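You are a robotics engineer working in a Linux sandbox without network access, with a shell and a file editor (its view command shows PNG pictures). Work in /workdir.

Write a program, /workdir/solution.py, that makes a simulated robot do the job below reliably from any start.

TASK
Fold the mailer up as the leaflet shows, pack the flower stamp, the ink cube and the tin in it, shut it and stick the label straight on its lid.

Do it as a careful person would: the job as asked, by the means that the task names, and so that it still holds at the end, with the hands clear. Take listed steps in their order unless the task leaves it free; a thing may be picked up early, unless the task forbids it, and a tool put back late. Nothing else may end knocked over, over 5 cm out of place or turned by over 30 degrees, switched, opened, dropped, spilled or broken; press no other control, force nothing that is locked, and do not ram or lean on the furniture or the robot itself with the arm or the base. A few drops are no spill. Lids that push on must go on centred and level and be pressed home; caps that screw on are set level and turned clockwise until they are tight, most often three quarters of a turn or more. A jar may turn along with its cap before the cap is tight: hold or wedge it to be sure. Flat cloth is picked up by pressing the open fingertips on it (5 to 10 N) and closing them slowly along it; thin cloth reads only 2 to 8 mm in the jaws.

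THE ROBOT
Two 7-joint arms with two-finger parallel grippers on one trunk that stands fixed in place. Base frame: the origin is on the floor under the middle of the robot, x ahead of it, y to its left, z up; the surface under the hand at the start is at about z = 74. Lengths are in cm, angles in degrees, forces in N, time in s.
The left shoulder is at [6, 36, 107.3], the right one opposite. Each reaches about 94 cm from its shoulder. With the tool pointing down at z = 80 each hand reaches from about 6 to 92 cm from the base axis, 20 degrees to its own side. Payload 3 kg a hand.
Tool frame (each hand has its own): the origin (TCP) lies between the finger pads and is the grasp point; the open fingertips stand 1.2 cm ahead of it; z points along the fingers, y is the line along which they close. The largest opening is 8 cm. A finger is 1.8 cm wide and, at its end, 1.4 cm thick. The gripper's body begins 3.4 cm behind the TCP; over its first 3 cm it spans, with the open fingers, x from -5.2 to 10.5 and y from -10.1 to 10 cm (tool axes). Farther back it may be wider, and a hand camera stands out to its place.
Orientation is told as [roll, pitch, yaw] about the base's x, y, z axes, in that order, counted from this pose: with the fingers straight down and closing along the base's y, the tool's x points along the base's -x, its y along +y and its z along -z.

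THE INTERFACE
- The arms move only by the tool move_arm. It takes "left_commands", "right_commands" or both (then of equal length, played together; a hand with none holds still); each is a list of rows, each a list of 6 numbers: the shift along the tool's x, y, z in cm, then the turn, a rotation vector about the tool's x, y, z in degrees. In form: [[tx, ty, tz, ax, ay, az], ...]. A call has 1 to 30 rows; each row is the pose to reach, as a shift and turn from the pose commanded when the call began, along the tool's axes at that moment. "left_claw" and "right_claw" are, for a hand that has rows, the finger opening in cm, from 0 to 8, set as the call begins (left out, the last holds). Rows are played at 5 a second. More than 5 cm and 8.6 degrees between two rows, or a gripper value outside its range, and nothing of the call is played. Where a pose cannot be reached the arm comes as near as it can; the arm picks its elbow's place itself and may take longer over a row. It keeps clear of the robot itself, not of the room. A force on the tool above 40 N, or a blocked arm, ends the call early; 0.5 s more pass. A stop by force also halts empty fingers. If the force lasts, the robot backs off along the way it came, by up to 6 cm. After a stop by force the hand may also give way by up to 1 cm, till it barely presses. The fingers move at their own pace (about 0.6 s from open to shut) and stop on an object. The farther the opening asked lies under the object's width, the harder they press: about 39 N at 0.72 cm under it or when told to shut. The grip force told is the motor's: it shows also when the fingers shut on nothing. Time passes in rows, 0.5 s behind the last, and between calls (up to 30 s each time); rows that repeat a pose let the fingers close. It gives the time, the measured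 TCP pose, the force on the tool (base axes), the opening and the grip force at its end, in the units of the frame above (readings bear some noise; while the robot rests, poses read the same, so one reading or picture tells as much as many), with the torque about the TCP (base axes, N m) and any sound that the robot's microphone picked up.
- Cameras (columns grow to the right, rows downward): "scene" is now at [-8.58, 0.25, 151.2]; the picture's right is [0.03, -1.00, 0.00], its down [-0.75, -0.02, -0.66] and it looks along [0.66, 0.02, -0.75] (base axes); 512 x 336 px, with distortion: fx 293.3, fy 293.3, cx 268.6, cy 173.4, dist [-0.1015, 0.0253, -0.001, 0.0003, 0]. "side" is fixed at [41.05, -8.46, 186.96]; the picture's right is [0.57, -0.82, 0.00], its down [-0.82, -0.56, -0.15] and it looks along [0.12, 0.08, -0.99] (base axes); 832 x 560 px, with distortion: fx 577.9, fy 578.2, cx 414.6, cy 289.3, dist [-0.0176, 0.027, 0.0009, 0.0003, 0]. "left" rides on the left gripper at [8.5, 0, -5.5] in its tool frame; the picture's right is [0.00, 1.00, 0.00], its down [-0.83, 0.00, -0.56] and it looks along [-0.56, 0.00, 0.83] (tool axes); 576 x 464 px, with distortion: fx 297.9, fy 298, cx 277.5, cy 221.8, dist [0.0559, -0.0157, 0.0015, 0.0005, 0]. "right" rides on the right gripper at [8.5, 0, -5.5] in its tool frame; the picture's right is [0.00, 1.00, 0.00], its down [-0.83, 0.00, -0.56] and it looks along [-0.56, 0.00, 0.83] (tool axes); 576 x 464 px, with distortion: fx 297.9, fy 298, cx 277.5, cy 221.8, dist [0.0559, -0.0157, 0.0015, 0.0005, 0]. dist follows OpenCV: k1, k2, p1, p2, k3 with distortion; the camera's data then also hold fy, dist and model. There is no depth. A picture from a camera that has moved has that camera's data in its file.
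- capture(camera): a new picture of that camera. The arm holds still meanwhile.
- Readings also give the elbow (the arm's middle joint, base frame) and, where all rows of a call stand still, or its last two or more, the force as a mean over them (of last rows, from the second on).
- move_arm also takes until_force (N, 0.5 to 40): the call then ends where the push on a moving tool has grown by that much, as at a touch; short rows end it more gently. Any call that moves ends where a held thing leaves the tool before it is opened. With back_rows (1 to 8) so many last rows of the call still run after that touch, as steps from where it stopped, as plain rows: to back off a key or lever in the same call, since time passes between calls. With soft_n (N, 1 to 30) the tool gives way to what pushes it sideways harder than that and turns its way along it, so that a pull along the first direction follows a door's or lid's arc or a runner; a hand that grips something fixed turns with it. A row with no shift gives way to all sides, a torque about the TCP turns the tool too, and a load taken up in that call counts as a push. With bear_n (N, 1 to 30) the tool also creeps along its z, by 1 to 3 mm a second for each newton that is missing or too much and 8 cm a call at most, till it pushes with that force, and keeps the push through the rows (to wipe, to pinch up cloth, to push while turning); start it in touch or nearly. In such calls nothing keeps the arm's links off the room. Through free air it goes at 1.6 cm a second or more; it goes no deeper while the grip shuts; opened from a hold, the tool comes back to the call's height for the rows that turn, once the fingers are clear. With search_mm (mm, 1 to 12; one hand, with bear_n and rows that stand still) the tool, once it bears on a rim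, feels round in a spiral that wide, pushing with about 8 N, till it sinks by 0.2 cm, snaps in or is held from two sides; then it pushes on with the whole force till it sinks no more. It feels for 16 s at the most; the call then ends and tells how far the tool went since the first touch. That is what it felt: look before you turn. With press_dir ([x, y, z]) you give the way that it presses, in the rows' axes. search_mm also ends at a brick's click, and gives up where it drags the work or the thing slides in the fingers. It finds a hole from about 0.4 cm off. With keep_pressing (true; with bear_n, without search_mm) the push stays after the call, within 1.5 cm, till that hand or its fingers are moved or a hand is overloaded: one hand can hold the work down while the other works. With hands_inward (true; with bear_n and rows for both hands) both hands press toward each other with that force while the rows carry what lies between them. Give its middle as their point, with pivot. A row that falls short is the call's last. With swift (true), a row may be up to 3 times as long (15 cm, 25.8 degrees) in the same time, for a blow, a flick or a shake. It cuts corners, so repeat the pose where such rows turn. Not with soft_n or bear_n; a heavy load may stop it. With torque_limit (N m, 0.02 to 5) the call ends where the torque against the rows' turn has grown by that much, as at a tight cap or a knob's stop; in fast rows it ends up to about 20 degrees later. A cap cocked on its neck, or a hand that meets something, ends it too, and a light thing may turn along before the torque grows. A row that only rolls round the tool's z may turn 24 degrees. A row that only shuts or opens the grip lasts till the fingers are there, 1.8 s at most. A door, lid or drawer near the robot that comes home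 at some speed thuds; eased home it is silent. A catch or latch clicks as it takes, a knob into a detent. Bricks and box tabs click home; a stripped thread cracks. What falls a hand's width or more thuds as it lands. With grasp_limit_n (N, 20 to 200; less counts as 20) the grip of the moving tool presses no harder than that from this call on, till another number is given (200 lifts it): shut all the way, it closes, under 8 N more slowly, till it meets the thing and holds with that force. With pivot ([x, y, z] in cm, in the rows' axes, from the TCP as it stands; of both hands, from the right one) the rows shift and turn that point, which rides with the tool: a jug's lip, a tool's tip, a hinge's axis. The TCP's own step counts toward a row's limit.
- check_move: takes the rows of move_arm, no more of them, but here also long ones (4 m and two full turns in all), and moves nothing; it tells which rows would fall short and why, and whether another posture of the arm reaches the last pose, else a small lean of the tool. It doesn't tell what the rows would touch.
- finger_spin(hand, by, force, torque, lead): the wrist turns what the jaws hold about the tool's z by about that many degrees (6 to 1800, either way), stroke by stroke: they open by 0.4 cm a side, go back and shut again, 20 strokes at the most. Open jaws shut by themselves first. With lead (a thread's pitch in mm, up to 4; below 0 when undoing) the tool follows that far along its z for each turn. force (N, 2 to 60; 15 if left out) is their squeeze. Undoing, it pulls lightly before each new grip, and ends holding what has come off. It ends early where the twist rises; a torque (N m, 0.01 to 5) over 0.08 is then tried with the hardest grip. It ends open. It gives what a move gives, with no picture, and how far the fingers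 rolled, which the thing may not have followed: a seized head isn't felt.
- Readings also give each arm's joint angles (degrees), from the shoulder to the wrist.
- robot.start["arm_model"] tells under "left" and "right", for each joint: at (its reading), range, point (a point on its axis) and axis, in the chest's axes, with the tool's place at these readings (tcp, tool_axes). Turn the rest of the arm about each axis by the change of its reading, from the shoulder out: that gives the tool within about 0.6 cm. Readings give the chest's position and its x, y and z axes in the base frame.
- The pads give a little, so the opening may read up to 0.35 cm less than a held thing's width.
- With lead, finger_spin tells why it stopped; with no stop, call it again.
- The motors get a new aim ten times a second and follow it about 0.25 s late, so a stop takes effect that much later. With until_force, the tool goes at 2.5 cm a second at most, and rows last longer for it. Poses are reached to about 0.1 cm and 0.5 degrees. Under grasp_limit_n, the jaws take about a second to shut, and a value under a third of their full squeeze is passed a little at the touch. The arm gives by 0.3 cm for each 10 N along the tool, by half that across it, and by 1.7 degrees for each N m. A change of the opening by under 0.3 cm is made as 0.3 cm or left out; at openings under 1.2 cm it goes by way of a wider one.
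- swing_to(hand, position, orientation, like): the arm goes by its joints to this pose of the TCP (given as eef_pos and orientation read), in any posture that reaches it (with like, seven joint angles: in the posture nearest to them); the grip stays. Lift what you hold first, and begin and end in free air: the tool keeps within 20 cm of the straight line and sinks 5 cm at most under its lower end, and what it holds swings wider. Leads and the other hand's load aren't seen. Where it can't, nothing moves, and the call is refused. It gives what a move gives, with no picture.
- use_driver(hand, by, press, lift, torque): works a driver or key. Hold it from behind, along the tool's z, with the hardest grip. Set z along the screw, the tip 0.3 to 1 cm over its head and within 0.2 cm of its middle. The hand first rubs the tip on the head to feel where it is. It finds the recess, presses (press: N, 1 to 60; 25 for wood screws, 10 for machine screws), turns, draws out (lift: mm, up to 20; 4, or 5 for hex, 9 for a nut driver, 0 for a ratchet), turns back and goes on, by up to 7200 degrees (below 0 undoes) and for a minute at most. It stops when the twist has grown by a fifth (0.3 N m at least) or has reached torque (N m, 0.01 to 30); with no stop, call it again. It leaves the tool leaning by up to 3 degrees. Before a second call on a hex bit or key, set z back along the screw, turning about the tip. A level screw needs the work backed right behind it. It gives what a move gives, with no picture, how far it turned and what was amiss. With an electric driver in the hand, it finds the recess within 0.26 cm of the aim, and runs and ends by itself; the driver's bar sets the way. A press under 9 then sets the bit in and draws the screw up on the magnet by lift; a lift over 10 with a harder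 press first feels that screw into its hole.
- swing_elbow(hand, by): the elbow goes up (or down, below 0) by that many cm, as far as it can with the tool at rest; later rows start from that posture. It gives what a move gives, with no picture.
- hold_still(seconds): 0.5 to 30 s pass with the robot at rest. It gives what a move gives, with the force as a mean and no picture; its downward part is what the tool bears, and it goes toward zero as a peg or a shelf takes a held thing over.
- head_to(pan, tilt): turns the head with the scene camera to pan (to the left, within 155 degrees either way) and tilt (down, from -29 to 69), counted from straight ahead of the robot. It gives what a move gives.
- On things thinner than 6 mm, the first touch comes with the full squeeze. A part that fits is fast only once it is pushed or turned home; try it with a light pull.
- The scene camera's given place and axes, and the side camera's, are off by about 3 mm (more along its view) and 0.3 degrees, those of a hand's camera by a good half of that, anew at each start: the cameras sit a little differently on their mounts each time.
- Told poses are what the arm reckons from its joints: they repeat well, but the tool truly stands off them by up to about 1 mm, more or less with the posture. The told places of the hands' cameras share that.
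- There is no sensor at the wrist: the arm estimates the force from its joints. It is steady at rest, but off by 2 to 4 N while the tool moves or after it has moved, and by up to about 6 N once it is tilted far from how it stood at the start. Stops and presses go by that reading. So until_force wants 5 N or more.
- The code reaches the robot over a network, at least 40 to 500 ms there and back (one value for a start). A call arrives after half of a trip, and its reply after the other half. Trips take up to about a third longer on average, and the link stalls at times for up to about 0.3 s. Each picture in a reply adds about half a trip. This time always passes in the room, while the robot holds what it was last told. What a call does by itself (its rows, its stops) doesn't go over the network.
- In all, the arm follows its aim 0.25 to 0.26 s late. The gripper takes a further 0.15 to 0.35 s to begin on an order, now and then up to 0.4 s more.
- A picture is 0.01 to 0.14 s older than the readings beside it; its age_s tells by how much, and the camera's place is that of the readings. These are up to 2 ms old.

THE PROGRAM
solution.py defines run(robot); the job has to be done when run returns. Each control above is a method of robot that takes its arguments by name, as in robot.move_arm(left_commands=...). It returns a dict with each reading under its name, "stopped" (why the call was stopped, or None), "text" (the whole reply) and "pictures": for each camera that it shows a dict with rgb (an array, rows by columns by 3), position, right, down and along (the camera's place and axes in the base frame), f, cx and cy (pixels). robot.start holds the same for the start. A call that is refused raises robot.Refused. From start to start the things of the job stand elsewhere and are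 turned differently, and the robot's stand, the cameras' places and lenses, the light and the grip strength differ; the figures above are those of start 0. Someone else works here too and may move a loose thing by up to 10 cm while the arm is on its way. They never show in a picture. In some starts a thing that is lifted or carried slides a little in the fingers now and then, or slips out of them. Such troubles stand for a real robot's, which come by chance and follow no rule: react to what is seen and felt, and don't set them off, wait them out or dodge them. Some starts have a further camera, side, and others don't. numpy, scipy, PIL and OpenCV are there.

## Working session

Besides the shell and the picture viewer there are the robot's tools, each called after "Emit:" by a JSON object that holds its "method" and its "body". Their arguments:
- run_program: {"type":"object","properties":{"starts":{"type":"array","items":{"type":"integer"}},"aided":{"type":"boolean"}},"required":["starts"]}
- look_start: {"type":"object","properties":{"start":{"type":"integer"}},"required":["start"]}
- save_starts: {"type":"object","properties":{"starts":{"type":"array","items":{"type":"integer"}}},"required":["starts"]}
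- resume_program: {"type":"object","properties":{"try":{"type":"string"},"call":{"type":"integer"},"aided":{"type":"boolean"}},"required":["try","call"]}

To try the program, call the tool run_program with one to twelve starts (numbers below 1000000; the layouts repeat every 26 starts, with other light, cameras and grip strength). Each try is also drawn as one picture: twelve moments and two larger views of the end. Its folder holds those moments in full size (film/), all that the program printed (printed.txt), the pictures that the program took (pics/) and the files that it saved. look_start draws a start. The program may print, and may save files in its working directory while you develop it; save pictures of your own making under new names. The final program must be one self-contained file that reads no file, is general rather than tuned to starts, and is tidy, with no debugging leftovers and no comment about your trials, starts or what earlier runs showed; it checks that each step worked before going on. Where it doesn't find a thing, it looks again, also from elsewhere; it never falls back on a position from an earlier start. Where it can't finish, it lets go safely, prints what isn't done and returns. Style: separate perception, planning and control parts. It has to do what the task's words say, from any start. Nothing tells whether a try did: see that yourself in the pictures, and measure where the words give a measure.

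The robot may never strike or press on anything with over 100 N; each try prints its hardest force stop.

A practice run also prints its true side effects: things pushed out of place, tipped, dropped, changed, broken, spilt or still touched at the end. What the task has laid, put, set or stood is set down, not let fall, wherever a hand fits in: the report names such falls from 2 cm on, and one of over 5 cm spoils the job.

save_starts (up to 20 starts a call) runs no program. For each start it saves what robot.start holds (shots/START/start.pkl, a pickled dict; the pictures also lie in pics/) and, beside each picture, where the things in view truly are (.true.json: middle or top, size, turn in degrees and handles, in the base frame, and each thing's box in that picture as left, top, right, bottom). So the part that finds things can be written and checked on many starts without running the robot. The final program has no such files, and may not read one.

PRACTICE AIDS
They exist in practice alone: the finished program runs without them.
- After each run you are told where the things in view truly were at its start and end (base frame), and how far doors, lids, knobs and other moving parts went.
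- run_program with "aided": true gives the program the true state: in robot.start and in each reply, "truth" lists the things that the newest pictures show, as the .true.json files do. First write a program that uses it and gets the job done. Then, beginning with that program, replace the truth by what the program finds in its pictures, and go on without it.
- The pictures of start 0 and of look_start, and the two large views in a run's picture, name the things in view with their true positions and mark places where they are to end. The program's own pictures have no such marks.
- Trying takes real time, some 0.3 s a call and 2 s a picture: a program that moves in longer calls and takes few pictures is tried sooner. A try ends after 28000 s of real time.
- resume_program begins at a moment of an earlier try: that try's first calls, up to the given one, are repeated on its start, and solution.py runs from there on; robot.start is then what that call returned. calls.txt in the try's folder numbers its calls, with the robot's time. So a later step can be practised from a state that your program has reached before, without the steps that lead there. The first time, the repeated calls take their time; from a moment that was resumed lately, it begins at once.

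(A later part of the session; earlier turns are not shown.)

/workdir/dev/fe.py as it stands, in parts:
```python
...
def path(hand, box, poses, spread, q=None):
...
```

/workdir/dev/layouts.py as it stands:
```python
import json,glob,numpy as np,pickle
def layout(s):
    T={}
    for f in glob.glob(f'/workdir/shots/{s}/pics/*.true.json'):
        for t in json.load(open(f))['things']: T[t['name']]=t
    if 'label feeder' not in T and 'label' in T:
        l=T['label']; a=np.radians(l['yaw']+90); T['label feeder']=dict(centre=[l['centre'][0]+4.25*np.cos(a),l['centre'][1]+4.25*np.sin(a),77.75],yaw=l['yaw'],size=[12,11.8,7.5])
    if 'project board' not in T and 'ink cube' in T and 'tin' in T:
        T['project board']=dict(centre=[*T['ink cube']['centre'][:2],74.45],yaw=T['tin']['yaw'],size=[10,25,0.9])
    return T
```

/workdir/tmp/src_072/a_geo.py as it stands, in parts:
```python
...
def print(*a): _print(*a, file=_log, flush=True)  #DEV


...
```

```bash
cd /workdir; cat src/bc_plan.py; cat dev/runmock.py; wc -l dev/mock.py
```

```text
# ---------------------------------------------------------------------------
# Planning: where the work is done
# ---------------------------------------------------------------------------

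BOARD_SHIFT = 3.8           # little enough to leave the board in its place
WORK_YAW = -90.0            # the front wall faces the robot
# Zones (x from, to, y from, to) in the blank's frame that the card or the hands need. The hands pass over
# the low board, but not over the feeder. The left half is folded at one place, the rest at a second.
BLANK_ZONES = [(-21.5, 21.5, -6, 6), (-14, 14, -12, 22), (-8, 8, 22, 29.5)]
FIRST_LOW_ZONES = BLANK_ZONES + [(-25.3, -21, -2, 6)]
FIRST_HIGH_ZONES = BLANK_ZONES + [(0, 23, -14, 10), (20, 28.3, -1.5, 3)]
SECOND_LOW_ZONES = [(-11, 22, -12, 12)]
SECOND_HIGH_ZONES = [(0, 26, -14, -4), (0, 34, -4, 2.5), (0, 32, 2.5, 12), (0, 19, 12, 16)]
PICKING_ZONES = [(-24.2, 0, -5, 17), (-19.6, 0, -16, 0)]      # a hand that picks here would touch the box
PACKING_ZONES = [(-14, 15, -7, 8)]


def footprint(pose, size):
    ticks = np.linspace(-0.5, 0.5, 9)
    return (pose @ [(size[0] * a, size[1] * b, 0) for a in ticks for b in ticks])[:, :2]


def on_table(stand):
    return flat_pose(stand[0], stand[1], TABLE, stand[2])


def intrusion(zones, stands, points, margin=1.5):
    """For each stand (x, y, yaw) of the blank, how deep the points come into its zones."""
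    stands = np.asarray(stands, float)
    dx, dy = (points[:, k] - stands[..., k, None] for k in (0, 1))
    cos, sin = np.cos(np.radians(stands[..., 2:])), np.sin(np.radians(stands[..., 2:]))
    x, y = cos * dx + sin * dy, cos * dy - sin * dx
    depths = [np.minimum(np.minimum(x - x0, x1 - x), np.minimum(y - y0, y1 - y)).max(axis=-1) for x0, x1, y0, y1 in zones]
    return np.maximum(np.max(depths, axis=0) + margin, 0)


class Room:
    """What stands round the mailer."""

    def __init__(self, edge, leaflet, board, label):
        self.edge, self.leaflet = edge, leaflet
        self.set_board(board)
        self.feeder = footprint(label @ Pose((0, FEEDER_BEHIND - 1, 0)), np.add(FEEDER_SIZE, (0, 2)))

    def set_board(self, board):
        self.board, self.items = footprint(board, BOARD_SIZE), footprint(board, (0, 17))

    def make_room(self, box):
        """The shift of the board, if one is needed, that frees the blank at `box` and leaves most room for the work."""
        def cramped(shift):
            board = self.board + shift[:2]
            overlap = intrusion(BLANK_ZONES, (*box.p[:2], box.yaw), board, margin=0.3)
            return 20 * overlap + self.rated_places(board)[0][1] + 1.5 * shift.any() + max(self.edge - board[:, 0].min(), 0)

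        return min([np.zeros(3)] + [turn(Z, a) @ Y * BOARD_SHIFT for a in range(-60, 61, 20)], key=cramped)

    def crowding(self, box):
        return sum(intrusion(BLANK_ZONES, (*box.p[:2], box.yaw), points, 1) ** 2 for points in (self.board, self.feeder))

    def places(self):
        return [place for place, _ in self.rated_places(self.board)]

    def rated_places(self, board):
        """The two places that leave the hands most room within their reach, each with how cramped it is."""
        grids = np.meshgrid(np.arange(38, 54, 0.5), np.arange(-20, 20, 0.5), (0, -6, -12))
        x, y, skew = (grid.ravel() for grid in grids)
        stands = np.column_stack([x, y, WORK_YAW + skew])

        def over(excess):
            return np.maximum(excess, 0) ** 2

        first = (intrusion(FIRST_LOW_ZONES, stands, board) ** 2 + intrusion(FIRST_HIGH_ZONES, stands, self.feeder) ** 2
                 + 3 * over(41.5 + 0.6 * np.maximum(abs(y) - 8, 0) - x) + 3 * over(x - 49.5 + 0.6 * np.maximum(abs(y + 4) - 7, 0))
                 + 2 * over(self.edge + 7 - x) + over(x + 33 - self.leaflet) + 0.02 * (x - 46) ** 2 + 0.01 * (y + 3) ** 2 + 0.25 * abs(skew))
        second = (intrusion(SECOND_LOW_ZONES, stands, board) ** 2 + intrusion(SECOND_HIGH_ZONES, stands, self.feeder) ** 2
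                  + 1.5 * over(34 - np.hypot(x - 11.5, abs(y) - 15)) + 3 * over(40 - x) + 3 * over(x - 50) + 2 * over(abs(y - 4) - 12.5)
                  + 2 * over(self.edge + 7.5 - x) + 0.03 * (x - 47) ** 2 + 0.01 * (y - 1) ** 2 + 0.4 * abs(skew))
        self.costs = first.min(), second.min()  #DEV
        return [(on_table(stands[cost.argmin()]), cost.min()) for cost in (first, second)]

    def crowds_hand(self, box, thing):
        """Whether a hand that picks this thing up would touch the box, which could be slid away from it."""
        point = thing.p[None, :2]
        cramped = intrusion(PICKING_ZONES, (*box.p[:2], box.yaw), point, margin=0) > 0.5
        return cramped and not self.packing_place(box, point).near(box, 1.5, 4)

    def packing_place(self, box, things):
        """The place near `box` that leaves the hand room to pick things up at these points."""
        stands = np.array([(box.p[0] + dx, box.p[1] + dy, box.yaw) for dx in range(-4, 5) for dy in range(-14, 1)])
        x, y = stands[:, :2].T
        cost = (intrusion(PICKING_ZONES, stands, things, 1) ** 2 + 3 * intrusion(PACKING_ZONES, stands, self.feeder) ** 2
                + 3 * np.maximum(max(self.edge + 7, 44) - x, 0) ** 2 + 0.005 * ((x - box.p[0]) ** 2 + (y - box.p[1]) ** 2))
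        return on_table(stands[cost.argmin()])

    def way(self, start, goal):
        """Poses by which the blank is drawn from start to goal without sweeping anything along."""
        a, b = vec(*start.p[:2], wrapped(start.yaw, goal.yaw)), vec(*goal.p[:2], goal.yaw)
        shifts = np.arange(-12, 12.1, 2)
        stops = np.array([(a + b) / 2 + (dx, dy, share * (b - a)[2])
                          for dx in shifts for dy in shifts for share in (-0.5, -0.25, 0, 0.25, 0.5)])[:, None]
        shares = np.linspace(0.125, 1, 8)[:, None]
        ways = np.concatenate([a + (stops - a) * shares, stops + (b - stops) * shares], axis=1)
        leaflet = np.column_stack([np.full(21, self.leaflet), np.linspace(-30, 30, 21)])
        cost = sum(intrusion(BLANK_ZONES, ways, points) ** 2 for points in (self.board, self.feeder, leaflet)).sum(axis=1)
        cost += (np.maximum(max(self.edge + 7, 40) - ways[..., 0], 0) ** 2).sum(axis=1)
        cost += 0.01 * (((stops[:, 0] - (a + b) / 2) * (1, 1, 0.2)) ** 2).sum(axis=1)
        self.costs += (cost.min(),)  #DEV
        return [on_table(stand) for stand in ways[cost.argmin()]]


# ---------------------------------------------------------------------------
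# Planning: the arms' postures
# ---------------------------------------------------------------------------

class Limb:
    """One arm's joints, as the robot tells them at the start."""

    def __init__(self, start, hand):
        self.hand, self.model = hand, start['arm_model'][hand]
        self.chest = Pose(start['chest position'], np.transpose(start['chest axes']))
        self.low, self.high = np.transpose(self.model['range'])

    def forward(self, joints):
        """The tool's pose, the elbow's height, and its spread: the degrees by which it is swung outward from its highest place."""
        model, link, points = self.model, self.chest, []
        for point, axis, angle in zip(np.array(model['point']), model['axis'], np.subtract(joints, model['at'])):
            points.append(link @ point)
            link = link @ Pose().turned(point, axis, angle)
        elbow, along = points[3] - points[0], unit(points[4] - points[0])
        across = unit(np.cross(Z, along))
        spread = OUTWARD[self.hand] * heading((elbow @ np.cross(along, across), elbow @ across))
        return link @ Pose(model['tcp'], np.transpose(model['tool_axes'])), points[3][2], spread

    def solve(self, pose, like, wishes):
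        """The joint angles, searched from `like`, that reach a pose and make wishes(joints, spread) small. Also the misfit left."""
        def misfit(change):
            reached, _, spread = self.forward(like + change)
            return [*reached.p - pose.p, *30 * (reached.R - pose.R).ravel(), *wishes(like + change, spread)]

        like = np.clip(like, self.low + 2, self.high - 2)
        fit = least_squares(misfit, np.zeros(7), bounds=(self.low + 1 - like, self.high - 1 - like), max_nfev=30)
        return like + fit.x, np.linalg.norm(fit.fun)

    def posture(self, pose, spread):
        """The joint angles that reach a pose with the fingers about down, at that spread and with the wrist unwound."""
        sign = OUTWARD[self.hand]
        toward = -sign * heading(pose.p[:2] - SHOULDER[self.hand])
        roll = toward + sign * lean_and_yaw(pose.R, self.hand)[1] + spread / 2
        twist = 85 * np.sign(spread)
        plain = (toward - twist, abs(spread), twist, 140, -spread, 50, roll)
        return self.solve(pose, plain, lambda _, its_spread: [0.1 * (its_spread - spread)])[0]

    def strain(self, pose, like):
        """How far from `like` the joints have to be for a pose, and how near to their ends, to a stretched
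        arm or to one so folded that the wrist meets the upper arm."""
        def strains(joints, _):
            folded = 184 + 23 * min(np.sin(np.radians(joints[4])), 0)
            margins = np.array([*joints - self.low, *self.high - joints, joints[3] - 30, folded - joints[3]])
            return [*0.04 * np.maximum(20 - margins, 0), *0.004 * (joints - like)]

        return self.solve(pose, like, strains)[1]
import sys, os, pickle; sys.path.insert(0, '/workdir/dev'); os.chdir('/workdir/tmp')
from mock import Mock
from multiprocessing import Pool
SRC = open('/workdir/solution.py').read().replace("open('log.txt', 'w')", "__import__('sys').stdout")
def one(n):
    g = {}; exec(SRC, g)
    m = Mock(n); g['run'](m); return n, f"{n} ({m.T['mailer']['yaw']:.0f}) t={m.t:.0f} " + m.summary(float(os.environ.get('LIM', 2))), m.segs
if __name__ == '__main__':
    R = Pool(2).map(one, [int(a) for a in sys.argv[1:]] or range(26), 1)
    if os.environ.get('OUT'): pickle.dump({n: g for n, _, g in R}, open(os.environ['OUT'], 'wb'))
    else:
        for r in R: print(r[1])
107 dev/mock.py
```

```bash
cd /workdir; cat dev/mock.py; ls dev; grep -h "swung\|refused\|elbow" runs/072_start138/log.txt; W=200 ./L2 072 138 "== fold_wing('right')" | head -30
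```

```text
"""kinematic stand-in for the robot: reach, arm against arm, hands against the room"""
import sys, os, numpy as np
sys.path.insert(0, '/workdir/dev')
from layouts import layout
from chk import Kin, hand_world, _S, cKDTree, Rot, poly_dist
import pickle
D = np.diag([-1., 1, -1])
def boxdist(P, t, top):
    a = np.radians(t['yaw']); q = (P[:, :2] - t['centre'][:2]) @ np.array([[np.cos(a), -np.sin(a)], [np.sin(a), np.cos(a)]])
    d = np.column_stack([np.abs(q) - np.array(t['size'][:2]) / 2, P[:, 2] - top])
    return np.linalg.norm(np.maximum(d, 0), axis=1) + np.minimum(d.max(1), 0)
class Mock:
    class Refused(Exception): pass
    def __init__(s, n):
        s.start = pickle.load(open(f'/workdir/shots/{n}/start.pkl', 'rb')); s.T = layout(n); s.t = 0; s.tag = ''; s.worst = {}; s.panels = None
        s.K = {h: Kin(s.start['arm_model'][h]) for h in ('left', 'right')}; s.q = {h: s.K[h].at.copy() for h in s.K}
        s.P = {h: (np.array(s.start[h + '_eef_pos']), Rot.from_euler('xyz', s.start[h + '_orientation'], degrees=True).as_matrix() @ D) for h in s.K}
        s.w = {h: 8.0 for h in s.K}; s.cache = {}; s.segs = {}
    def mark(s, tag, hand):
        s.tag = tag
        if os.environ.get('Q') and hand: print(f'{s.t:.0f} {tag} {hand[0]}', np.int32(s.q[hand]), f'tilt {s.K[hand].tilt(s.q[hand]):.0f}')
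    seg = None
    def segment(s, hand, spread):
        f = sys._getframe(2)
        if f.f_code.co_name == 'from_aside': f = f.f_back
        name = f.f_code.co_name
        if name == 'lift_front': name += '.w' if hand == f.f_locals['worker'] else '.h'
        if name == 'crease_ears' and spread == 0: name += '.front'
        if name == 'take_front': name += str(f.f_locals['lean'])
        s.seg = {**(s.seg or {}), hand[0]: name + '.' + hand[0]}
        return float(os.environ.get('TILT', spread)) if spread else 0
    def note(s, what, v):
        k = (s.tag, what)
        if os.environ.get('WHY') and os.environ['WHY'] in what and v < s.worst.get(k, 1e9) and getattr(s, 'job', None) and s.job.box is not None:
            h = 'left' if what[0] == 'l' else 'right'; p, R = s.P[h]; f = sys._getframe(); names = []
            while f: names.append(f.f_code.co_name); f = f.f_back
            names = [n for n in names[3:] if n not in ('move_arm', '_play', 'move', 'go', 'shift')][:2]
            s.why = {**getattr(s, 'why', {}), k: (v, f"{names} box{s.job.box.p[:2].round(0)} p{(s.job.box.inverse() @ p).round(0)} lean{np.degrees(np.arcsin(-s.job.box.R.T @ R[:, 2]))[:2].round(0)} q{np.int32(s.q[h])}")}
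        s.worst[k] = min(s.worst.get(k, 1e9), v)
        if s.seg and (what[1] == '.' or what in ('arms', 'hands')):
            k = (s.seg.get(what[0], '-'), what[2:]) if what[1] == '.' else (s.seg.get('l', '') + '+' + s.seg.get('r', ''), what)
            s.segs[k] = min(s.segs.get(k, (1e9, '')), (v, s.tag))
    def read(s, **kw):
        r = dict(t=round(s.t, 1), text='t:', stopped=None, pictures={}); r.update(kw)
        for h, (p, R) in s.P.items():
            r.update({h + '_eef_pos': p.tolist(), h + '_orientation': Rot.from_matrix(R @ D).as_euler('xyz', degrees=True).tolist(), h + '_gripper_width': max(s.w[h], 0.16), h + '_wrist_force': [0, 0, 0], h + '_torque': [0, 0, 0], h + '_finger_force': 25, h + '_joint angles': s.q[h].tolist()})
        return r
    def check(s, moved):
        for h in s.K:
            if h in moved or h not in s.cache:
                q0 = s.q[h]; s.q[h], e = s.K[h].track(*s.P[h], q0); s.note(h[0] + '.flip', 3 + s.q[h][5] / 5); s.note(h[0] + '.FOLD', (min(172, 184 + 23 * min(np.sin(np.radians(s.q[h][4])), 0)) - s.q[h][3]) / 4); s.note(h[0] + '.wind', s.q[h][5] / 15 if abs(s.q[h][4]) > 40 else 9); s.note(h[0] + '.speed', (28 - abs(s.q[h] - q0).max()) / 4)
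                s.note(h[0] + '.reach', -e + 3 if e > 0.3 else 9); m = np.minimum(s.q[h] - s.K[h].rng[:, 0], s.K[h].rng[:, 1] - s.q[h]); s.note(f'{h[0]}.j{m.argmin() + 1}', m.min() / 2)
                parts = hand_world(*s.P[h], round(s.w[h] * 2) / 2); A = np.vstack([v[::3] for v in parts.values()]); S = s.K[h].spheres(s.q[h]); s.cache[h] = (A, S, cKDTree(A))
                B = np.vstack([v for k, v in parts.items() if k != 'finger']); s.note(h[0] + '.table', B[:, 2].min() - 74 + 1); s.note(h[0] + '.tip', (parts['finger'][:, 2].min() - 74) * 10 + 3)
                for n, top in (('label feeder', 81.6), ('project board', 76.7)):
                    if n in s.T: s.note(h[0] + '.' + n.split()[1], min(boxdist(A, s.T[n], top).min(), (boxdist(S[:, :3], s.T[n], top) - S[:, 3]).min()))
        j = getattr(s, 'job', None)
        if j and j.box is not None and os.environ.get('PANELS') and j.angles.get('back', 0) > 70:
            key = (j.box.p.tobytes(), repr(j.angles))
            if s.panels is None or s.panels[0] != key:
                pts = []
                for o in s.outlines(j.box, j.angles):
                    for a, b in zip(o, np.roll(o, -1, 0)): pts += [np.linspace(a + (b - a) * t, o.mean(0), 14) for t in np.linspace(0, 1, int(np.linalg.norm(b - a) / 0.5) + 2)]
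                s.panels = (key, cKDTree(np.vstack(pts)))
            for h in moved:
                parts = hand_world(*s.P[h], round(s.w[h] * 2) / 2); S = s.cache[h][1]
                s.note(h[0] + '.CARD', min(s.panels[1].query(np.vstack([v for k, v in parts.items() if k != 'finger']), distance_upper_bound=2)[0].min(), (s.panels[1].query(S[:, :3])[0] - S[:, 3]).min() + 1))
        (A, S, TA), (B, U, TB) = s.cache['left'], s.cache['right']
        s.note('arms', min((np.linalg.norm(S[:, None, :3] - U[None, :, :3], axis=2) - S[:, None, 3] - U[None, :, 3]).min(), (TA.query(U[:, :3])[0] - U[:, 3]).min(), (TB.query(S[:, :3])[0] - S[:, 3]).min()))
        s.note('hands', TA.query(B, distance_upper_bound=4)[0].min() + 1)
    def move_arm(s, until_force=None, **kw):
        rows = {h: kw[h + '_commands'] for h in s.K if h + '_commands' in kw}; P0 = dict(s.P)
        for h in rows: s.w[h] = kw.get(h + '_claw', s.w[h])
        for n in ('tin', 'ink cube', 'flower stamp'):
            for h in rows:
                if kw.get(h + '_claw') == 0 and np.linalg.norm(s.P[h][0] - s.T[n]['centre']) < 1.6: s.w[h] = s.T[n]['size'][0]
        if kw.get('bear_n') == 9 and 'left' in rows:
            d = P0['left'][1] @ np.array(rows['left'][-1][:3])
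            for n in ('project board', 'tin', 'ink cube', 'flower stamp'): s.T[n]['centre'] = list(np.add(s.T[n]['centre'], d))
        for k in range(len(next(iter(rows.values())))):
            for h in rows:
                r = np.array(rows[h][k]); p, R = P0[h]; new = (p + R @ r[:3], R @ Rot.from_rotvec(r[3:], degrees=True).as_matrix())
                assert np.linalg.norm(new[0] - s.P[h][0]) <= 5 and np.degrees(Rot.from_matrix(new[1].T @ s.P[h][1]).magnitude()) <= 8.6, (s.tag, 'row too long')
                s.P[h] = new; low = hand_world(*new, round(s.w[h] * 2) / 2)['finger'][:, 2].min()
                if until_force and low < 74.05:
                    s.P[h] = (new[0] + [0, 0, 74.05 - low], new[1]); s.check(rows); s.t += 1
                    return s.read(stopped='touch', text='t: as was asked')
            s.t += 0.2; s.check(rows)
        s.t += 0.7
        return s.read(stopped='touch', text='t: as was asked') if until_force and until_force < 9 else s.read()
    def swing_to(s, hand, position, orientation, like):
        s.P[hand] = (np.array(position), Rot.from_euler('xyz', orientation, degrees=True).as_matrix() @ D); q = np.array(like, float)
        s.note(hand[0] + '.SWING', 0 if s.P[hand][0][2] < 94 and 'label' not in s.seg.get('r') else 9); s.q[hand], e = s.K[hand].track(*s.P[hand], q); s.q[hand], e = s.K[hand].track(*s.P[hand], s.q[hand]); s.t += 4; s.check([hand])
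        return s.read()
    def swing_elbow(s, hand, by):
        K = s.K[hand]; goal = K.fk(s.q[hand])[2][3][2] + by
        for _ in range(200):
            p0, R0, pts, axs = K.fk(s.q[hand]); n = np.linalg.svd(np.vstack([np.cross(axs, p0 - pts).T, 30 * axs.T]))[2][-1]
            best = min((K.track(*s.P[hand], s.q[hand] + d * n)[0] for d in (3, -3)), key=lambda q: abs(K.fk(q)[2][3][2] - goal))
            if abs(K.fk(best)[2][3][2] - goal) > abs(pts[3][2] - goal) - 0.003: break
            s.q[hand] = best
        s.t += 3; s.check([hand])
        return s.read()
    def hold_still(s, seconds): s.t += seconds + 0.2; return s.read()
    def summary(s, lim=2.0):
        if os.environ.get('WHY'): return ''.join(f'\n   {t}:{w} {v:.1f} {x}' for (t, w), (v, x) in s.why.items() if v < lim)
        return '; '.join(f'{t}:{w} {v:.1f}' for (t, w), v in s.worst.items() if v < lim and 'tip' not in w and not ('board' in w and (t in ('hover', 'gripped', '') or 'board slid' in t)) and not ('feeder' in w and t in ('swung', 'at label') and v > 0.5))
agg.py
arms.py
cam.py
chk.py
contr.py
e1.py
e2.py
e3.py
e4.py
e5.py
e6.py
fe.py
fitik.py
front.py
grid.py
help.py
lab3.py
lab4.py
lab_ik.py
lab_ik2.py
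labmock.py
layouts.py
lib0.py
mis.py
mock.py
model.py
pc.py
plan.py
plan2.py
q.py
regress.py
runmock.py
see.py
show.py
stats.py
sub.py
sweep.py
tilts.py
tones.py
vis.py
x1.py
   swung 15.3 r None [-91  58 100 141 -62  71  30] [-92  56 100 142 -60  70  29]
   swung 19.4 l None [ -81   58   99  140  -62   71 -105] [ -81   57   99  140  -61   71 -105]
   elbow r 70 60.0 60 [-0.03  0.03  0.06]
   elbow l 35 60.0 58 [0.1  0.   0.07]
   elbow r 41 60.0 58 [-0.17  0.12 -0.02]
   swung 222.1 l None [ 20  -7   0 145   0  41  59] [ 18  -7   1 145   0  42  59]
   swung 247.7 l None [-74  58  99 139 -62  71 -24] [-74  56  99 140 -61  70 -25]
   elbow r 44 60.0 61 [-0.08  0.03  0.16]
   swung 400.6 r None [ 13  -9   0 148   0  41  51] [ 12 -10   1 148   0  41  51]
   swung 424.4 r None [-83  58 101 142 -62  71  57] [-83  56 101 142 -60  69  56]
   swung 612.8 r None [ 13 -10   0 148   0  41  12] [ 12 -10   0 148   0  42  12]
   swung 650.4 r None [-84  58 101 142 -62  71 -17] [-84  57 101 143 -61  70 -17]
   elbow r 48 60.0 58 [ 0.1  -0.06  0.  ]
   swung 687.1 l None [  0 -11   0 150   0  41 -33] [ -1 -11   0 150   0  41 -33]
   swung 733.9 l None [-99  59 102 144 -61  71 -78] [-100   58  102  144  -61   71  -79]
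== fold_wing('right') call 289
608 wall held: (46.6,2.6,0.1 -90 0) Lt=86 Li=93 | l p=[-8.29 -3.8   7.89] F=[-0.5  1.1 20.4] w=0.0 q=[ -70   83   65  147 -111   32    5]
608 to wing: (46.6,2.6,0.1 -90 0) Lt=86 Li=93 | r p=[29.3   0.99 22.  ] F=[-0.8  0.1  0.6] w=4.0 H=20 q=[-84  59 101 142 -62  72  56]
   swung 612.8 r None [ 13 -10   0 148   0  41  12] [ 12 -10   0 148   0  42  12]
629 wing 155: (46.4,2.5,0.1 -91 0) lid=-4 Lt=86 Li=93 Rt=86 Rw=168 | r p=[ 4.71  4.04 13.27] F=[-2.7  1.3 -1.7] w=0.0 H=22 q=[ 21  26   0 129 102  67 -65]
637 wing done: (46.4,2.6,0.1 -91 0) Lt=86 Rt=86 Ri=94 Rw=99 | r p=[28.99  1.02 21.93] F=[-4.2  1.3 -1.8] w=0.0 q=[  7  -9   6 148   1  41  11]
   mismatch [0.098, 0.098]
   look 33 err [-0.27  0.22] 0.7/89 lid=-1/-1 Rw=105/99
== fold_wing('left') call 306
   swung 650.4 r None [-84  58 101 142 -62  71 -17] [-84  57 101 143 -61  70 -17]
   TROUBLE ['persist', '<lambda>', 'sweep_wing', 'hold_wall', 'press_down', '<run_path>.Trouble: the right hand felt nothing under it'] [[-72, 59, 104, 131, -57, 79, -29], [-54, 75, 63, 140, -116, 25,
   mismatch [0.114, 0.139]
   look 36 err [-0.21 -0.09] 0.3 B=80/89 Lw=4/-1 lid=17/1
   RETRY the lid's left wing is not folded in
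   elbow r 48 60.0 58 [ 0.1  -0.06  0.  ]
680 wall held: (39.0,7.3,0.3 -123 2) Lt=86 Rt=86 Ri=94 Rw=99 | r p=[ 8.41 -3.95  7.76] F=[-1.2 -2.9 18.5] w=0.0 q=[ -29   57   71  150 -136   51  103]
680 to wing: (39.0,7.3,0.3 -123 2) Lt=86 Rt=86 Ri=94 Rw=99 | l p=[-17.04   2.58  28.08] F=[-0.6 -0.7  1. ] w=8.0 H=18 q=[-72  59 105 132 -57  79 -28]
   swung 687.1 l None [  0 -11   0 150   0  41 -33] [ -1 -11   0 150   0  41 -33]
704 wing 155: (39.1,7.3,0.4 -123 3) lid=-4 Lt=86 Lw=166 Rt=97 Ri=83 Rw=99 | l p=[-4.7   4.24 13.24] F=[ 1.1 -2.4 -0.9] w=0.0 H=21 q=[  4  28   7 125  62  82 -64]
712 wing done: (38.8,7.2,0.1 -123 0) Lt=86 Lw=98 Rw=99 | l p=[-29.26  -8.24  21.96] F=[-0.3  0.1  0.9] w=0.0 q=[ -3 -12   3 150   0  41 -33]
   mismatch [0.097, 0.095]
   look 39 err [-0.22  0.08] 0.6 B=95/91 Lw=106/98 lid=-7/-1
== shut_lid call 335
728 wall held: (38.8,7.2,0.4 -123 3) Lt=86 Rt=97 Ri=83 Rw=99 | r p=[ 8.47 -4.08  7.73] F=[ 1.3 -2.4 19.9] w=0.0 q=[ -28   55   70  150 -136   49  105]
728 to lid: (38.8,7.2,0.4 -123 3) Lt=86 Rt=97 Ri=83 Rw=99 | l p=[-15.16  -5.42  27.92] F=[-0.3 -0.5  0.8] w=8.0 H=20 q=[ 14 -24   5 152   2  52 -72]
   swung 733.9 l None [-99  59 102 144 -61  71 -78] [-100   58  102  144  -61   71  -79]
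739 lid 27: (38.7,7.4,0.6 -121 5) lid=21 tuck=3 Lw=98 Rt=97 Ri=83 Rw=99 | l p=[-3.2  -0.43 21.65] F=[-0.1  0.5  1.2] w=0.0 H=20 q=[-64  46 101 144 -53  61 -46]
740 on edge: (38.7,7.4,0.6 -120 5) lid=20 tuck=4 Lw=98 Rt=97 Ri=83 Rw=100 | l p=[-3.22 -1.19 22.97] F=[-0.1  1.   2. ] w=0.0 H=21 q=[-71  48 107 150 -60  56 -42]
744 creased: (38.8,7.4,0.3 -121 2) lid=39 Lw=98 Rt=98 Ri=83 Rw=99 | l p=[-3.32 -1.56 17.27] F=[-1.7 -1.   3.9] w=0.0 H=22 q=[-69  43  96 155 -78  41 -32]
748 lid 46: (37.8,8.1,0.1 -114 0) lid=65 tuck=-34 Lt=86 Lw=98 Rt=98 Ri=82 Rw=109 | l p=[-3.08 -4.15 13.17] F=[ 3.3  9.4 24.3] w=0.0 H=18 q=[-56  44  87 148 -56  56 -44]
```

```bash
cd /workdir; W=260 ./L2 072 146 "== stick_label" | head -50; W=260 ./L2 072 149 "== stick_label" | head -24; ls runs/072_start146 | head -20; ls runs/072_start146/film
```

```text
== stick_label call 374
   swung 825.1 r None [ 18  -8   0 147   0  41 -44] [ 18  -8   0 147   0  41 -44]
   see 42 label (array([ 0.2 , -0.15]), np.float64(0.0)) 
   grasp (np.float64(0.42262252425596414), 'left', 0)
   swung 833.2 l None [ -12  -10    0  148    0   41 -102] [ -14  -10    1  148    0   41 -103]
   refused                       ^^^^^^^^^^^^^^^^^^^^^^^^^^^^^^^^^^^^^^
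           ~~~~~~~~~~~~^^
Refused: it found no way there; nothing moved

   RETRY label
   swung 840.5 l None [-110   58  101  142  -62   71   26] [-110   56  101  143  -60   70   25]
   see 43 label (array([ 0.2 , -0.15]), np.float64(0.0)) 
   grasp (np.float64(0.7210253769735644), 'left', 14)
   swung 855.9 l None [-12 -10   0 148   0  41 -17] [-15 -10   2 148   0  41 -18]
   refused                       ^^^^^^^^^^^^^^^^^^^^^^^^^^^^^^^^^^^^^^
           ~~~~~~~~~~~~^^
Refused: it found no way there; nothing moved

   RETRY label
   swung 861.0 l None [-110   58  101  142  -62   71   26] [-110   57  101  143  -61   70   25]
   see 44 label (array([ 0.2 , -0.15]), np.float64(0.0)) 
   grasp (np.float64(0.7981678159882196), 'right', 14)
   swung 874.5 r None [ 20  22 -20 138 140  28 -60] [ 35 -32 -24 169 119  14 -46]
874 swung:lab[41.9  1.8  7.5]/0/28 None  | r p=[44.82 -2.72 22.22] F=[-3.3  2.7  0.6] w=2.64 q=[ 35 -32 -24 169 119  14 -46]
878 at label:lab[41.9  1.8  7.7]/0/28 None  | r p=[44.   -0.92  9.13] F=[-3.8  1.9 -0.2] w=2.64 q=[ 30   4 -23 163 138  44 -67]
880 pinched:lab[41.8  2.   8.4]/0/28 None  | r p=[44.12 -1.09  9.34] F=[-1.1 -4.5  7.2] w=0.04 q=[ 30   3 -24 164 138  44 -67]
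885 peeled:lab[40.8  3.9 19.3]/42/28 None  | r p=[42.79  1.35 22.04] F=[-2.8  2.3  0.6] w=0.04 q=[ 35 -21 -23 162 123  18 -47]
   refused                       ^^^^^^^^^^^^^^^^^^^^^^^^^^^^^^^^^^^^^^
           ~~~~~~~~~~~~^^
Refused: it found no way there; nothing moved

   refused                       ^^^^^^^^^^^^^^^^^^^^^^^^^^^^^^^^^^^^^^
           ~~~~~~~~~~~~^^
Refused: it found no way there; nothing moved
== stick_label call 430
   swung 1042.0 r None [  4 -13   0 153   0  40 -59] [  4 -13   0 152   0  40 -59]
   see 54 label (array([-0.15, -0.05]), np.float64(0.0)) 
   grasp (np.float64(0.6124083891474181), 'left', 0)
   swung 1051.3 l None [  0 -11   0 150   0  41 -90] [  0 -11   0 150   0  41 -90]
   refused                       ^^^^^^^^^^^^^^^^^^^^^^^^^^^^^^^^^^^^^^
           ~~~~~~~~~~~~^^
Refused: it found no way there; nothing moved

   RETRY label
   swung 1058.2 l None [-100   59  102  144  -61   71   28] [-101   57  102  144  -60   70   27]
   see 55 label (array([-0.05, -0.  ]), np.float64(0.0)) 
   grasp (np.float64(0.7967133478109434), 'right', 0)
   swung 1071.5 r None [ 20  22 -20 138 140  28 -60] [ 12 -34 -14 171 137  10 -63]
1072 swung:lab[42.2 10.6  7.5]/0/31 None  | r p=[45.07  5.84 22.18] F=[ 1.3 -2.1  1.5] w=2.6 q=[ 12 -34 -14 171 137  10 -63]
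1075 at label:lab[42.2 10.6  7.7]/0/31 None  | r p=[44.03  7.51  9.25] F=[ 0.4 -2.1  1.3] w=2.6 q=[  4   0 -10 167 153  41 -83]
1077 pinched:lab[42.  10.9  8.4]/0/31 None  | r p=[44.02  7.53  9.26] F=[ 0.4 -1.4  1.3] w=0.03 q=[  4   0 -10 167 153  41 -83]
1083 peeled:lab[41.1 12.4 19.5]/42/32 None  | r p=[42.75  9.67 22.15] F=[-0.6 -2.7  1. ] w=0.03 q=[ 11 -23 -10 163 143  13 -66]
   swung 1089.3 r None [  47   19    3  138 -105   35 -123] [  32   14   24  127  -79   55 -140]
1091 over lid:lab[ 2.   4.5 11.3]/42/1 None  | r p=[ 2.    1.29 14.1 ] F=[ 0.9 -1.8  3.5] w=0.03 q=[  32   23   24  125  -87   56 -132]
calls.txt
film
film.png
log.txt
pics
printed.txt
solution.py
states.txt
v01_scene.pkl
v02_left.pkl
v03_right.pkl
v04_scene.pkl
v05_scene.pkl
v06_scene.pkl
v07_scene.pkl
v08_scene.pkl
v09_scene.pkl
v10_scene.pkl
v11_scene.pkl
v12_scene.pkl
00_0s.png
01_30s.png
02_73s.png
03_131s.png
04_200s.png
05_302s.png
06_414s.png
07_499s.png
08_575s.png
09_656s.png
10_751s.png
11_885s.png
```

```bash
cd /workdir; sed -n 1,200p dev/chk.py | cut -c1-260; cat dev/agg.py; cat dev/lab4.py
```

```text
"""offline checker: hand / arm geometry against the mailer"""
import itertools, pickle, os
import numpy as np, cv2
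from scipy.spatial.transform import Rotation as Rot
from scipy.spatial import cKDTree
def _boxpts(x, y, z, d=0.4):
    g = [np.linspace(a, b, max(2, int(abs(b - a) / d) + 2)) for a, b in (x, y, z)]
    P = np.array(np.meshgrid(*g, indexing='ij')).reshape(3, -1).T
    on = np.zeros(len(P), bool)
    for k, (a, b) in enumerate((x, y, z)): on |= (P[:, k] == a) | (P[:, k] == b)
    return P[on]
def hand_parts(w):
    F = []
    for s in (1, -1):
        p = _boxpts((-.9, .9), (0, 1), (-3.4, 1.2), 0.2); p[:, 1] *= np.interp(p[:, 2], [-3.4, -2.2, -0.3, 1.2], [2.6, 2.6, 1.5, 1.4]); p[:, 0] *= np.interp(p[:, 2], [-3.4, -0.3, 1.2], [1.17, 1.0, 1.0]); p[:, 1] = s * (p[:, 1] + w / 2); F.append(p)
    B = _boxpts((-1, 1), (-10.1, 10.1), (-10.5, -3.4), 0.2); B[:, 0] *= np.interp(abs(B[:, 1]), [0, 3, 10.1], [3.15, 3.1, 2.1]) * np.interp(B[:, 2], [-7, -3.4], [1, 0.7])
    C = _boxpts((-1.1, 1.1), (-1.8, 1.8), (-1.1, 1.1)) @ Rot.from_euler('y', -34, degrees=True).as_matrix().T + [9.3, 0, -6.7]
    C = np.vstack([C, np.linspace([3, 0, -9.6], [8.5, 0, -7.3], 10)])
    a = np.linspace(0, 6.28, 40); FL = np.array([[4.5 * np.cos(t), 4.5 * np.sin(t), z] for t in a for z in np.arange(-26, -10.5, 0.7)])
    return dict(finger=np.vstack(F), body=B[::3], block=_boxpts((-5.2, -3), (-2.2, 2.2), (-7.9, -3.8)), cam=C, flange=FL, plug=_boxpts((-1, 1), (-10, -4), (-12.6, -10.5)))
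_HP = {}
def hand_world(p, R, w):
    if w not in _HP: _HP[w] = hand_parts(w)
    return {k: v @ R.T + p for k, v in _HP[w].items()}
def poly_dist(P, poly):
    o = poly[0]; n = np.cross(poly[1] - o, poly[-1] - o); n /= np.linalg.norm(n); u = (poly[1] - o) / np.linalg.norm(poly[1] - o); v = np.cross(n, u)
    q = np.column_stack([(P - o) @ u, (P - o) @ v]); h = (P - o) @ n; V = np.column_stack([(poly - o) @ u, (poly - o) @ v])
    d = np.full(len(P), 1e9); inside = np.zeros(len(P), bool)
    for a, b in zip(V, np.roll(V, -1, 0)):
        t = np.clip((q - a) @ (b - a) / ((b - a) @ (b - a)), 0, 1); d = np.minimum(d, np.linalg.norm(q - a - t[:, None] * (b - a), axis=1))
        with np.errstate(all='ignore'): inside ^= ((a[1] > q[:, 1]) != (b[1] > q[:, 1])) & (q[:, 0] < (b[0] - a[0]) * (q[:, 1] - a[1]) / (b[1] - a[1]) + a[0])
    d[inside] = 0
    return np.hypot(d, h).min() - 0.075
class Kin:
    def __init__(s, m):
        s.at = np.array(m['at']); s.rng = np.array(m['range']); s.pt = np.array(m['point']) + [0, 0, 107.3]; s.ax = np.array(m['axis']); s.ax /= np.linalg.norm(s.ax, axis=1)[:, None]
        s.side = -np.sign(s.pt[0][1]) * np.sign(s.ax[5][1]); s.tcp = np.array(m['tcp']) + [0, 0, 107.3]; s.R = np.array(m['tool_axes']).T
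    def fk(s, q):
        R = np.eye(3); t = np.zeros(3); pts = []; axs = []
        for p, a, d in zip(s.pt, s.ax, np.radians(q - s.at)):
            pts.append(R @ p + t); axs.append(R @ a)
            K = np.array([[0, -a[2], a[1]], [a[2], 0, -a[0]], [-a[1], a[0], 0]]); r = np.eye(3) + np.sin(d) * K + (1 - np.cos(d)) * K @ K
            t = R @ (p - r @ p) + t; R = R @ r
        return R @ s.tcp + t, R @ s.R, np.array(pts), np.array(axs)
    def ik(s, p, R, q, it=60):
        q = np.array(q, float); mid = getattr(s, 'home', np.array([0, 0, 0, 110, 0, 70, -45.])); wt = np.array([.3, .3, 1, .3, .5, .5, .05])
        for i in range(it):
            p0, R0_, pts, axs = s.fk(q)
            e = np.r_[p - p0, 30 * Rot.from_matrix(R @ R0_.T).as_rotvec()]
            J = np.vstack([np.cross(axs, p0 - pts).T, 30 * axs.T]); Ji = J.T @ np.linalg.inv(J @ J.T + 2 * np.eye(6))
            n = np.linalg.norm(e); dq = Ji @ (e * min(1, 8 / (n + 1e-9)))
            if i < it - 8: dq += (np.eye(7) - Ji @ J) @ (np.radians(mid - q) * wt * 0.3)
            q = np.clip(q + np.degrees(dq), s.rng[:, 0], s.rng[:, 1])
        return q, n
    def track(s, p, R, q):
        q = np.array(q, float)
        for i in range(25):
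            p0, R0_, pts, axs = s.fk(q)
            e = np.r_[p - p0, 30 * Rot.from_matrix(R @ R0_.T).as_rotvec()]; n = np.linalg.norm(e)
            if n < 0.02: break
            J = np.vstack([np.cross(axs, p0 - pts).T, 30 * axs.T]); e = e * min(1, 2 / n)
            for _ in range(3):
                dq = np.degrees(J.T @ np.linalg.solve(J @ J.T + 0.5 * np.eye(6), e)); out = (q + dq < s.rng[:, 0]) | (q + dq > s.rng[:, 1])
                if not out.any(): break
                J[:, out] = 0
            q = np.clip(q + dq, s.rng[:, 0], s.rng[:, 1])
        return q, n
    def tilt(s, q):
        pts = s.fk(q)[2]; a = pts[4] - pts[0]; a /= np.linalg.norm(a); up = np.array([0, 0, 1.]) - a[2] * a; up /= np.linalg.norm(up); e = pts[3] - pts[0]
        return np.degrees(np.arctan2(e @ np.cross(up, a) * np.sign(pts[0][1]), e @ up))
    def spheres(s, q):
        p, R, pts, axs = s.fk(q); top = p - R[:, 2] * 20.7
        seg = [(pts[1], pts[2], 7), (pts[2], pts[3], 7), (pts[3], pts[4], 6.5), (pts[4], top, 5.5), (pts[4], pts[4] + axs[5] * s.side * 8, 5), (pts[4] + axs[5] * s.side * 8, pts[4] + axs[5] * s.side * 8 + (pts[3] - pts[4]) * 0.4, 3.5)]
        return np.vstack([np.column_stack([np.linspace(a, b, 12), np.full(12, r)]) for a, b, r in seg])
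_S = pickle.load(open('/workdir/shots/4/start.pkl', 'rb'))
KIN = {h: Kin(_S['arm_model'][h]) for h in ('left', 'right')}
MA = np.array([[0, 1., 0], [-1, 0, 0], [0, 0, 1]])
def report(tag, hands, polys, centres=((40, 0), (56, -8)), lim=1.0, Q={}):
    """hands: {side: (p, R, w)} in the mailer frame"""
    out = []; H = {h: hand_world(*v) for h, v in hands.items()}
    for h, parts in H.items():
        for k, P in parts.items():
            if P[:, 2].min() < lim: out.append(f'{h[0]}.{k}|table {P[:, 2].min():.2f}')
            for n, poly in polys.items():
                d = poly_dist(P, poly)
                if d < lim and not (k == 'finger' and d > 0.4): out.append(f'{h[0]}.{k}|{n} {d:.2f}')
    A = {h: np.vstack(list(p.values())) for h, p in H.items()}
    if len(A) == 2: out.append(f"hands {cKDTree(A['left']).query(A['right'])[0].min():.1f}")
    for c in centres:
        c = np.array([*c, 74.]); S = {}; txt = []
        for h, (p, R, w) in hands.items():
            key = (h, tuple(c)); q, e = KIN[h].ik(c + MA @ p, MA @ R, Q.get(key, KIN[h].at)); 
            if e < 0.3: Q[key] = q
            m = np.minimum(q - KIN[h].rng[:, 0], KIN[h].rng[:, 1] - q)
            if e > 0.3 or m.min() < 8: txt.append(f'{h[0]}:err{e:.1f} j{m.argmin() + 1}={q[m.argmin()]:.0f}')
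            sp = KIN[h].spheres(q); sp[:, :3] = (sp[:, :3] - c) @ MA; S[h] = sp
            for n in ('lid', 'tuck', 'Lw', 'Rw'):
                if n in polys:
                    d = min(poly_dist(x[None, :3], polys[n]) - x[3] for x in sp[24:])
                    if d < 2: txt.append(f'{h[0]}arm|{n} {d:.1f}')
        if len(S) == 2:
            d = (np.linalg.norm(S['left'][:, None, :3] - S['right'][None, :, :3], axis=2) - S['left'][:, None, 3] - S['right'][None, :, 3]).min()
            for a, b in (('left', 'right'), ('right', 'left')): d = min(d, (cKDTree(A[a]).query(S[b][:, :3])[0] - S[b][:, 3]).min())
            txt.append(f'arms {d:.1f}')
        out.append('[' + ' '.join(txt) + ']')
    print(tag, ' '.join(out))
import sys,re,collections
A=collections.defaultdict(list)
for l in sys.stdin:
    m=re.match(r'(\d+) \((-?\d+)\) t=(\d+) ?(.*)',l)
    if not m: print(l[:250].rstrip()); continue
    for x in m.group(4).split(';'):
        if x.strip(): k,v=x.strip().rsplit(' ',1); A[k].append((float(v),m.group(1)))
pat=sys.argv[1] if len(sys.argv)>1 else ''
for k,v in sorted(A.items(), key=lambda kv: min(kv[1])):
    if re.search(pat,k): print(f'{k} ({len(v)}):', ' '.join(f'{n}:{x}' for x,n in sorted(v)[:6]))
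import sys,os,pickle,time; sys.path.insert(0,'/workdir/dev'); os.chdir('/workdir/tmp')
from layouts import layout
from multiprocessing import Pool
exec(open('/workdir/solution.py').read().replace("open('log.txt', 'w')", "__import__('sys').stdout"))
def one(n):
    st=pickle.load(open(f'/workdir/shots/{n}/start.pkl','rb')); T=layout(n); t=T['label']; label=flat_pose(*t['centre'],t['yaw']); b=T['project board']
    room=Room(*find_table_span(View(st['pictures']['scene'])),flat_pose(*b['centre'][:2],74.9,b['yaw']),label); box=room.places()[1]; t0=time.time()
    G=label_grasps({h:Limb(st,h) for h in OUTWARD},label,box); g=G[0]
    return f"{n:2d} {label.p[:2].round(0)} {t['yaw']:.0f} box{box.p[:2].round(0)} {time.time()-t0:.0f}s "+' '.join(f"{g.hand[0]}{'f' if g.pinching[4]>0 else ''}{g.skew}:{g.strain:.2f}" for g in G[:4])
for r in Pool(2).map(one,range(26)): print(re.sub(' +',' ',r))
```

```bash
cd /workdir; python3 - <<E
import sys; sys.path.insert(0,'dev')
from layouts import layout
for n in range(26):
    L=layout(n); l=L['label']; print(n, [round(v,1) for v in l['centre'][:2]], round(l['yaw']))
E
grep -h -A3 "grasp (" runs/07[02]_start*/log.txt | grep -E "grasp|swung|refused" | cut -c1-150 | head -70
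```

```text
0 [63.3, -33.8] -69
1 [59.7, -28.0] -90
2 [61.3, -33.6] -73
3 [59.7, -48.0] -90
4 [62.4, -38.6] -98
5 [59.8, -49.3] -66
6 [63.3, -27.2] -63
7 [47.6, -30.3] -107
8 [58.1, -37.4] -94
9 [52.8, -28.7] -84
10 [66.1, -26.6] -113
11 [53.5, -49.6] -68
12 [53.0, -34.8] -59
13 [54.0, -21.4] -111
14 [51.3, -36.6] -110
15 [64.8, -33.9] -74
16 [45.3, -25.3] -67
17 [65.2, -26.1] -105
18 [59.1, -28.0] -71
19 [44.8, -35.8] -74
20 [55.4, -30.2] -114
21 [56.0, -31.4] -108
22 [72.1, -39.9] -57
23 [48.9, -21.9] -106
24 [57.7, -40.4] -120
25 [55.3, -38.5] -76
   grasp (np.float64(0.26083834022208274), 'left', 0)
   swung 888.1 l None [ -5 -11   0 149   0  41 -95] [ -6 -11   0 150   0  41 -95]
   swung 893.2 l None [ 60  55  -4  75 -65  35  15] [ 63  44  -6  78 -61  45  11]
893 swung:lab[38.3 14.7  7.5]/0/4 None  | l p=[38.87  9.21 22.2 ] F=[-2.9  1.  -2.5] w=2.64 q=[ 63  44  -6  78 -61  45  11]
   grasp (np.float64(0.32954142096203665), 'right', 0)
   swung 917.0 r None [ 20  22 -20 138 140  28 -60] [-21  -1  -2 144  95  35 -40]
917 swung:lab[47.2 16.3  7.5]/0/28 None  | r p=[49.92 11.48 22.25] F=[0.2 1.7 0.1] w=2.58 q=[-21  -1  -2 144  95  35 -40]
   grasp (np.float64(0.12354057932169463), 'left', 0)
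   swung 875.4 l None [  8 -11   0 149   0  41 -81] [  8 -11   0 149   0  41 -81]
   swung 879.8 l None [ 60  55  -4  75 -65  35  15] [ 43  42   3  83 -79  20   1]
880 swung:lab[27.  18.5  7.5]/0/-22 None  | l p=[24.87 13.41 22.23] F=[-1.6 -1.4  0.6] w=2.59 q=[ 43  42   3  83 -79  20   1]
   grasp (np.float64(0.10161901029504097), 'left', 0)
   swung 858.6 l None [  4 -11   0 150   0  41 -86] [  3 -11   0 150   0  41 -85]
   swung 863.3 l None [ 60  55  -4  75 -65  35  15] [ 59  43   6  80 -74  38   8]
863 swung:lab[40.1  8.1  7.5]/0/-15 None  | l p=[38.89  2.81 22.22] F=[-0.4 -1.8  1.7] w=2.62 q=[ 59  43   6  80 -74  38   8]
   grasp (np.float64(0.42262252425596414), 'left', 0)
   swung 833.2 l None [ -12  -10    0  148    0   41 -102] [ -14  -10    1  148    0   41 -103]
   refused                       ^^^^^^^^^^^^^^^^^^^^^^^^^^^^^^^^^^^^^^
   grasp (np.float64(0.7210253769735644), 'left', 14)
   swung 855.9 l None [-12 -10   0 148   0  41 -17] [-15 -10   2 148   0  41 -18]
   refused                       ^^^^^^^^^^^^^^^^^^^^^^^^^^^^^^^^^^^^^^
   grasp (np.float64(0.7981678159882196), 'right', 14)
   swung 874.5 r None [ 20  22 -20 138 140  28 -60] [ 35 -32 -24 169 119  14 -46]
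874 swung:lab[41.9  1.8  7.5]/0/28 None  | r p=[44.82 -2.72 22.22] F=[-3.3  2.7  0.6] w=2.64 q=[ 35 -32 -24 169 119  14 -46]
   grasp (np.float64(0.6124083891474181), 'left', 0)
   swung 1051.3 l None [  0 -11   0 150   0  41 -90] [  0 -11   0 150   0  41 -90]
   refused                       ^^^^^^^^^^^^^^^^^^^^^^^^^^^^^^^^^^^^^^
   grasp (np.float64(0.7967133478109434), 'right', 0)
   swung 1071.5 r None [ 20  22 -20 138 140  28 -60] [ 12 -34 -14 171 137  10 -63]
1072 swung:lab[42.2 10.6  7.5]/0/31 None  | r p=[45.07  5.84 22.18] F=[ 1.3 -2.1  1.5] w=2.6 q=[ 12 -34 -14 171 137  10 -63]
```

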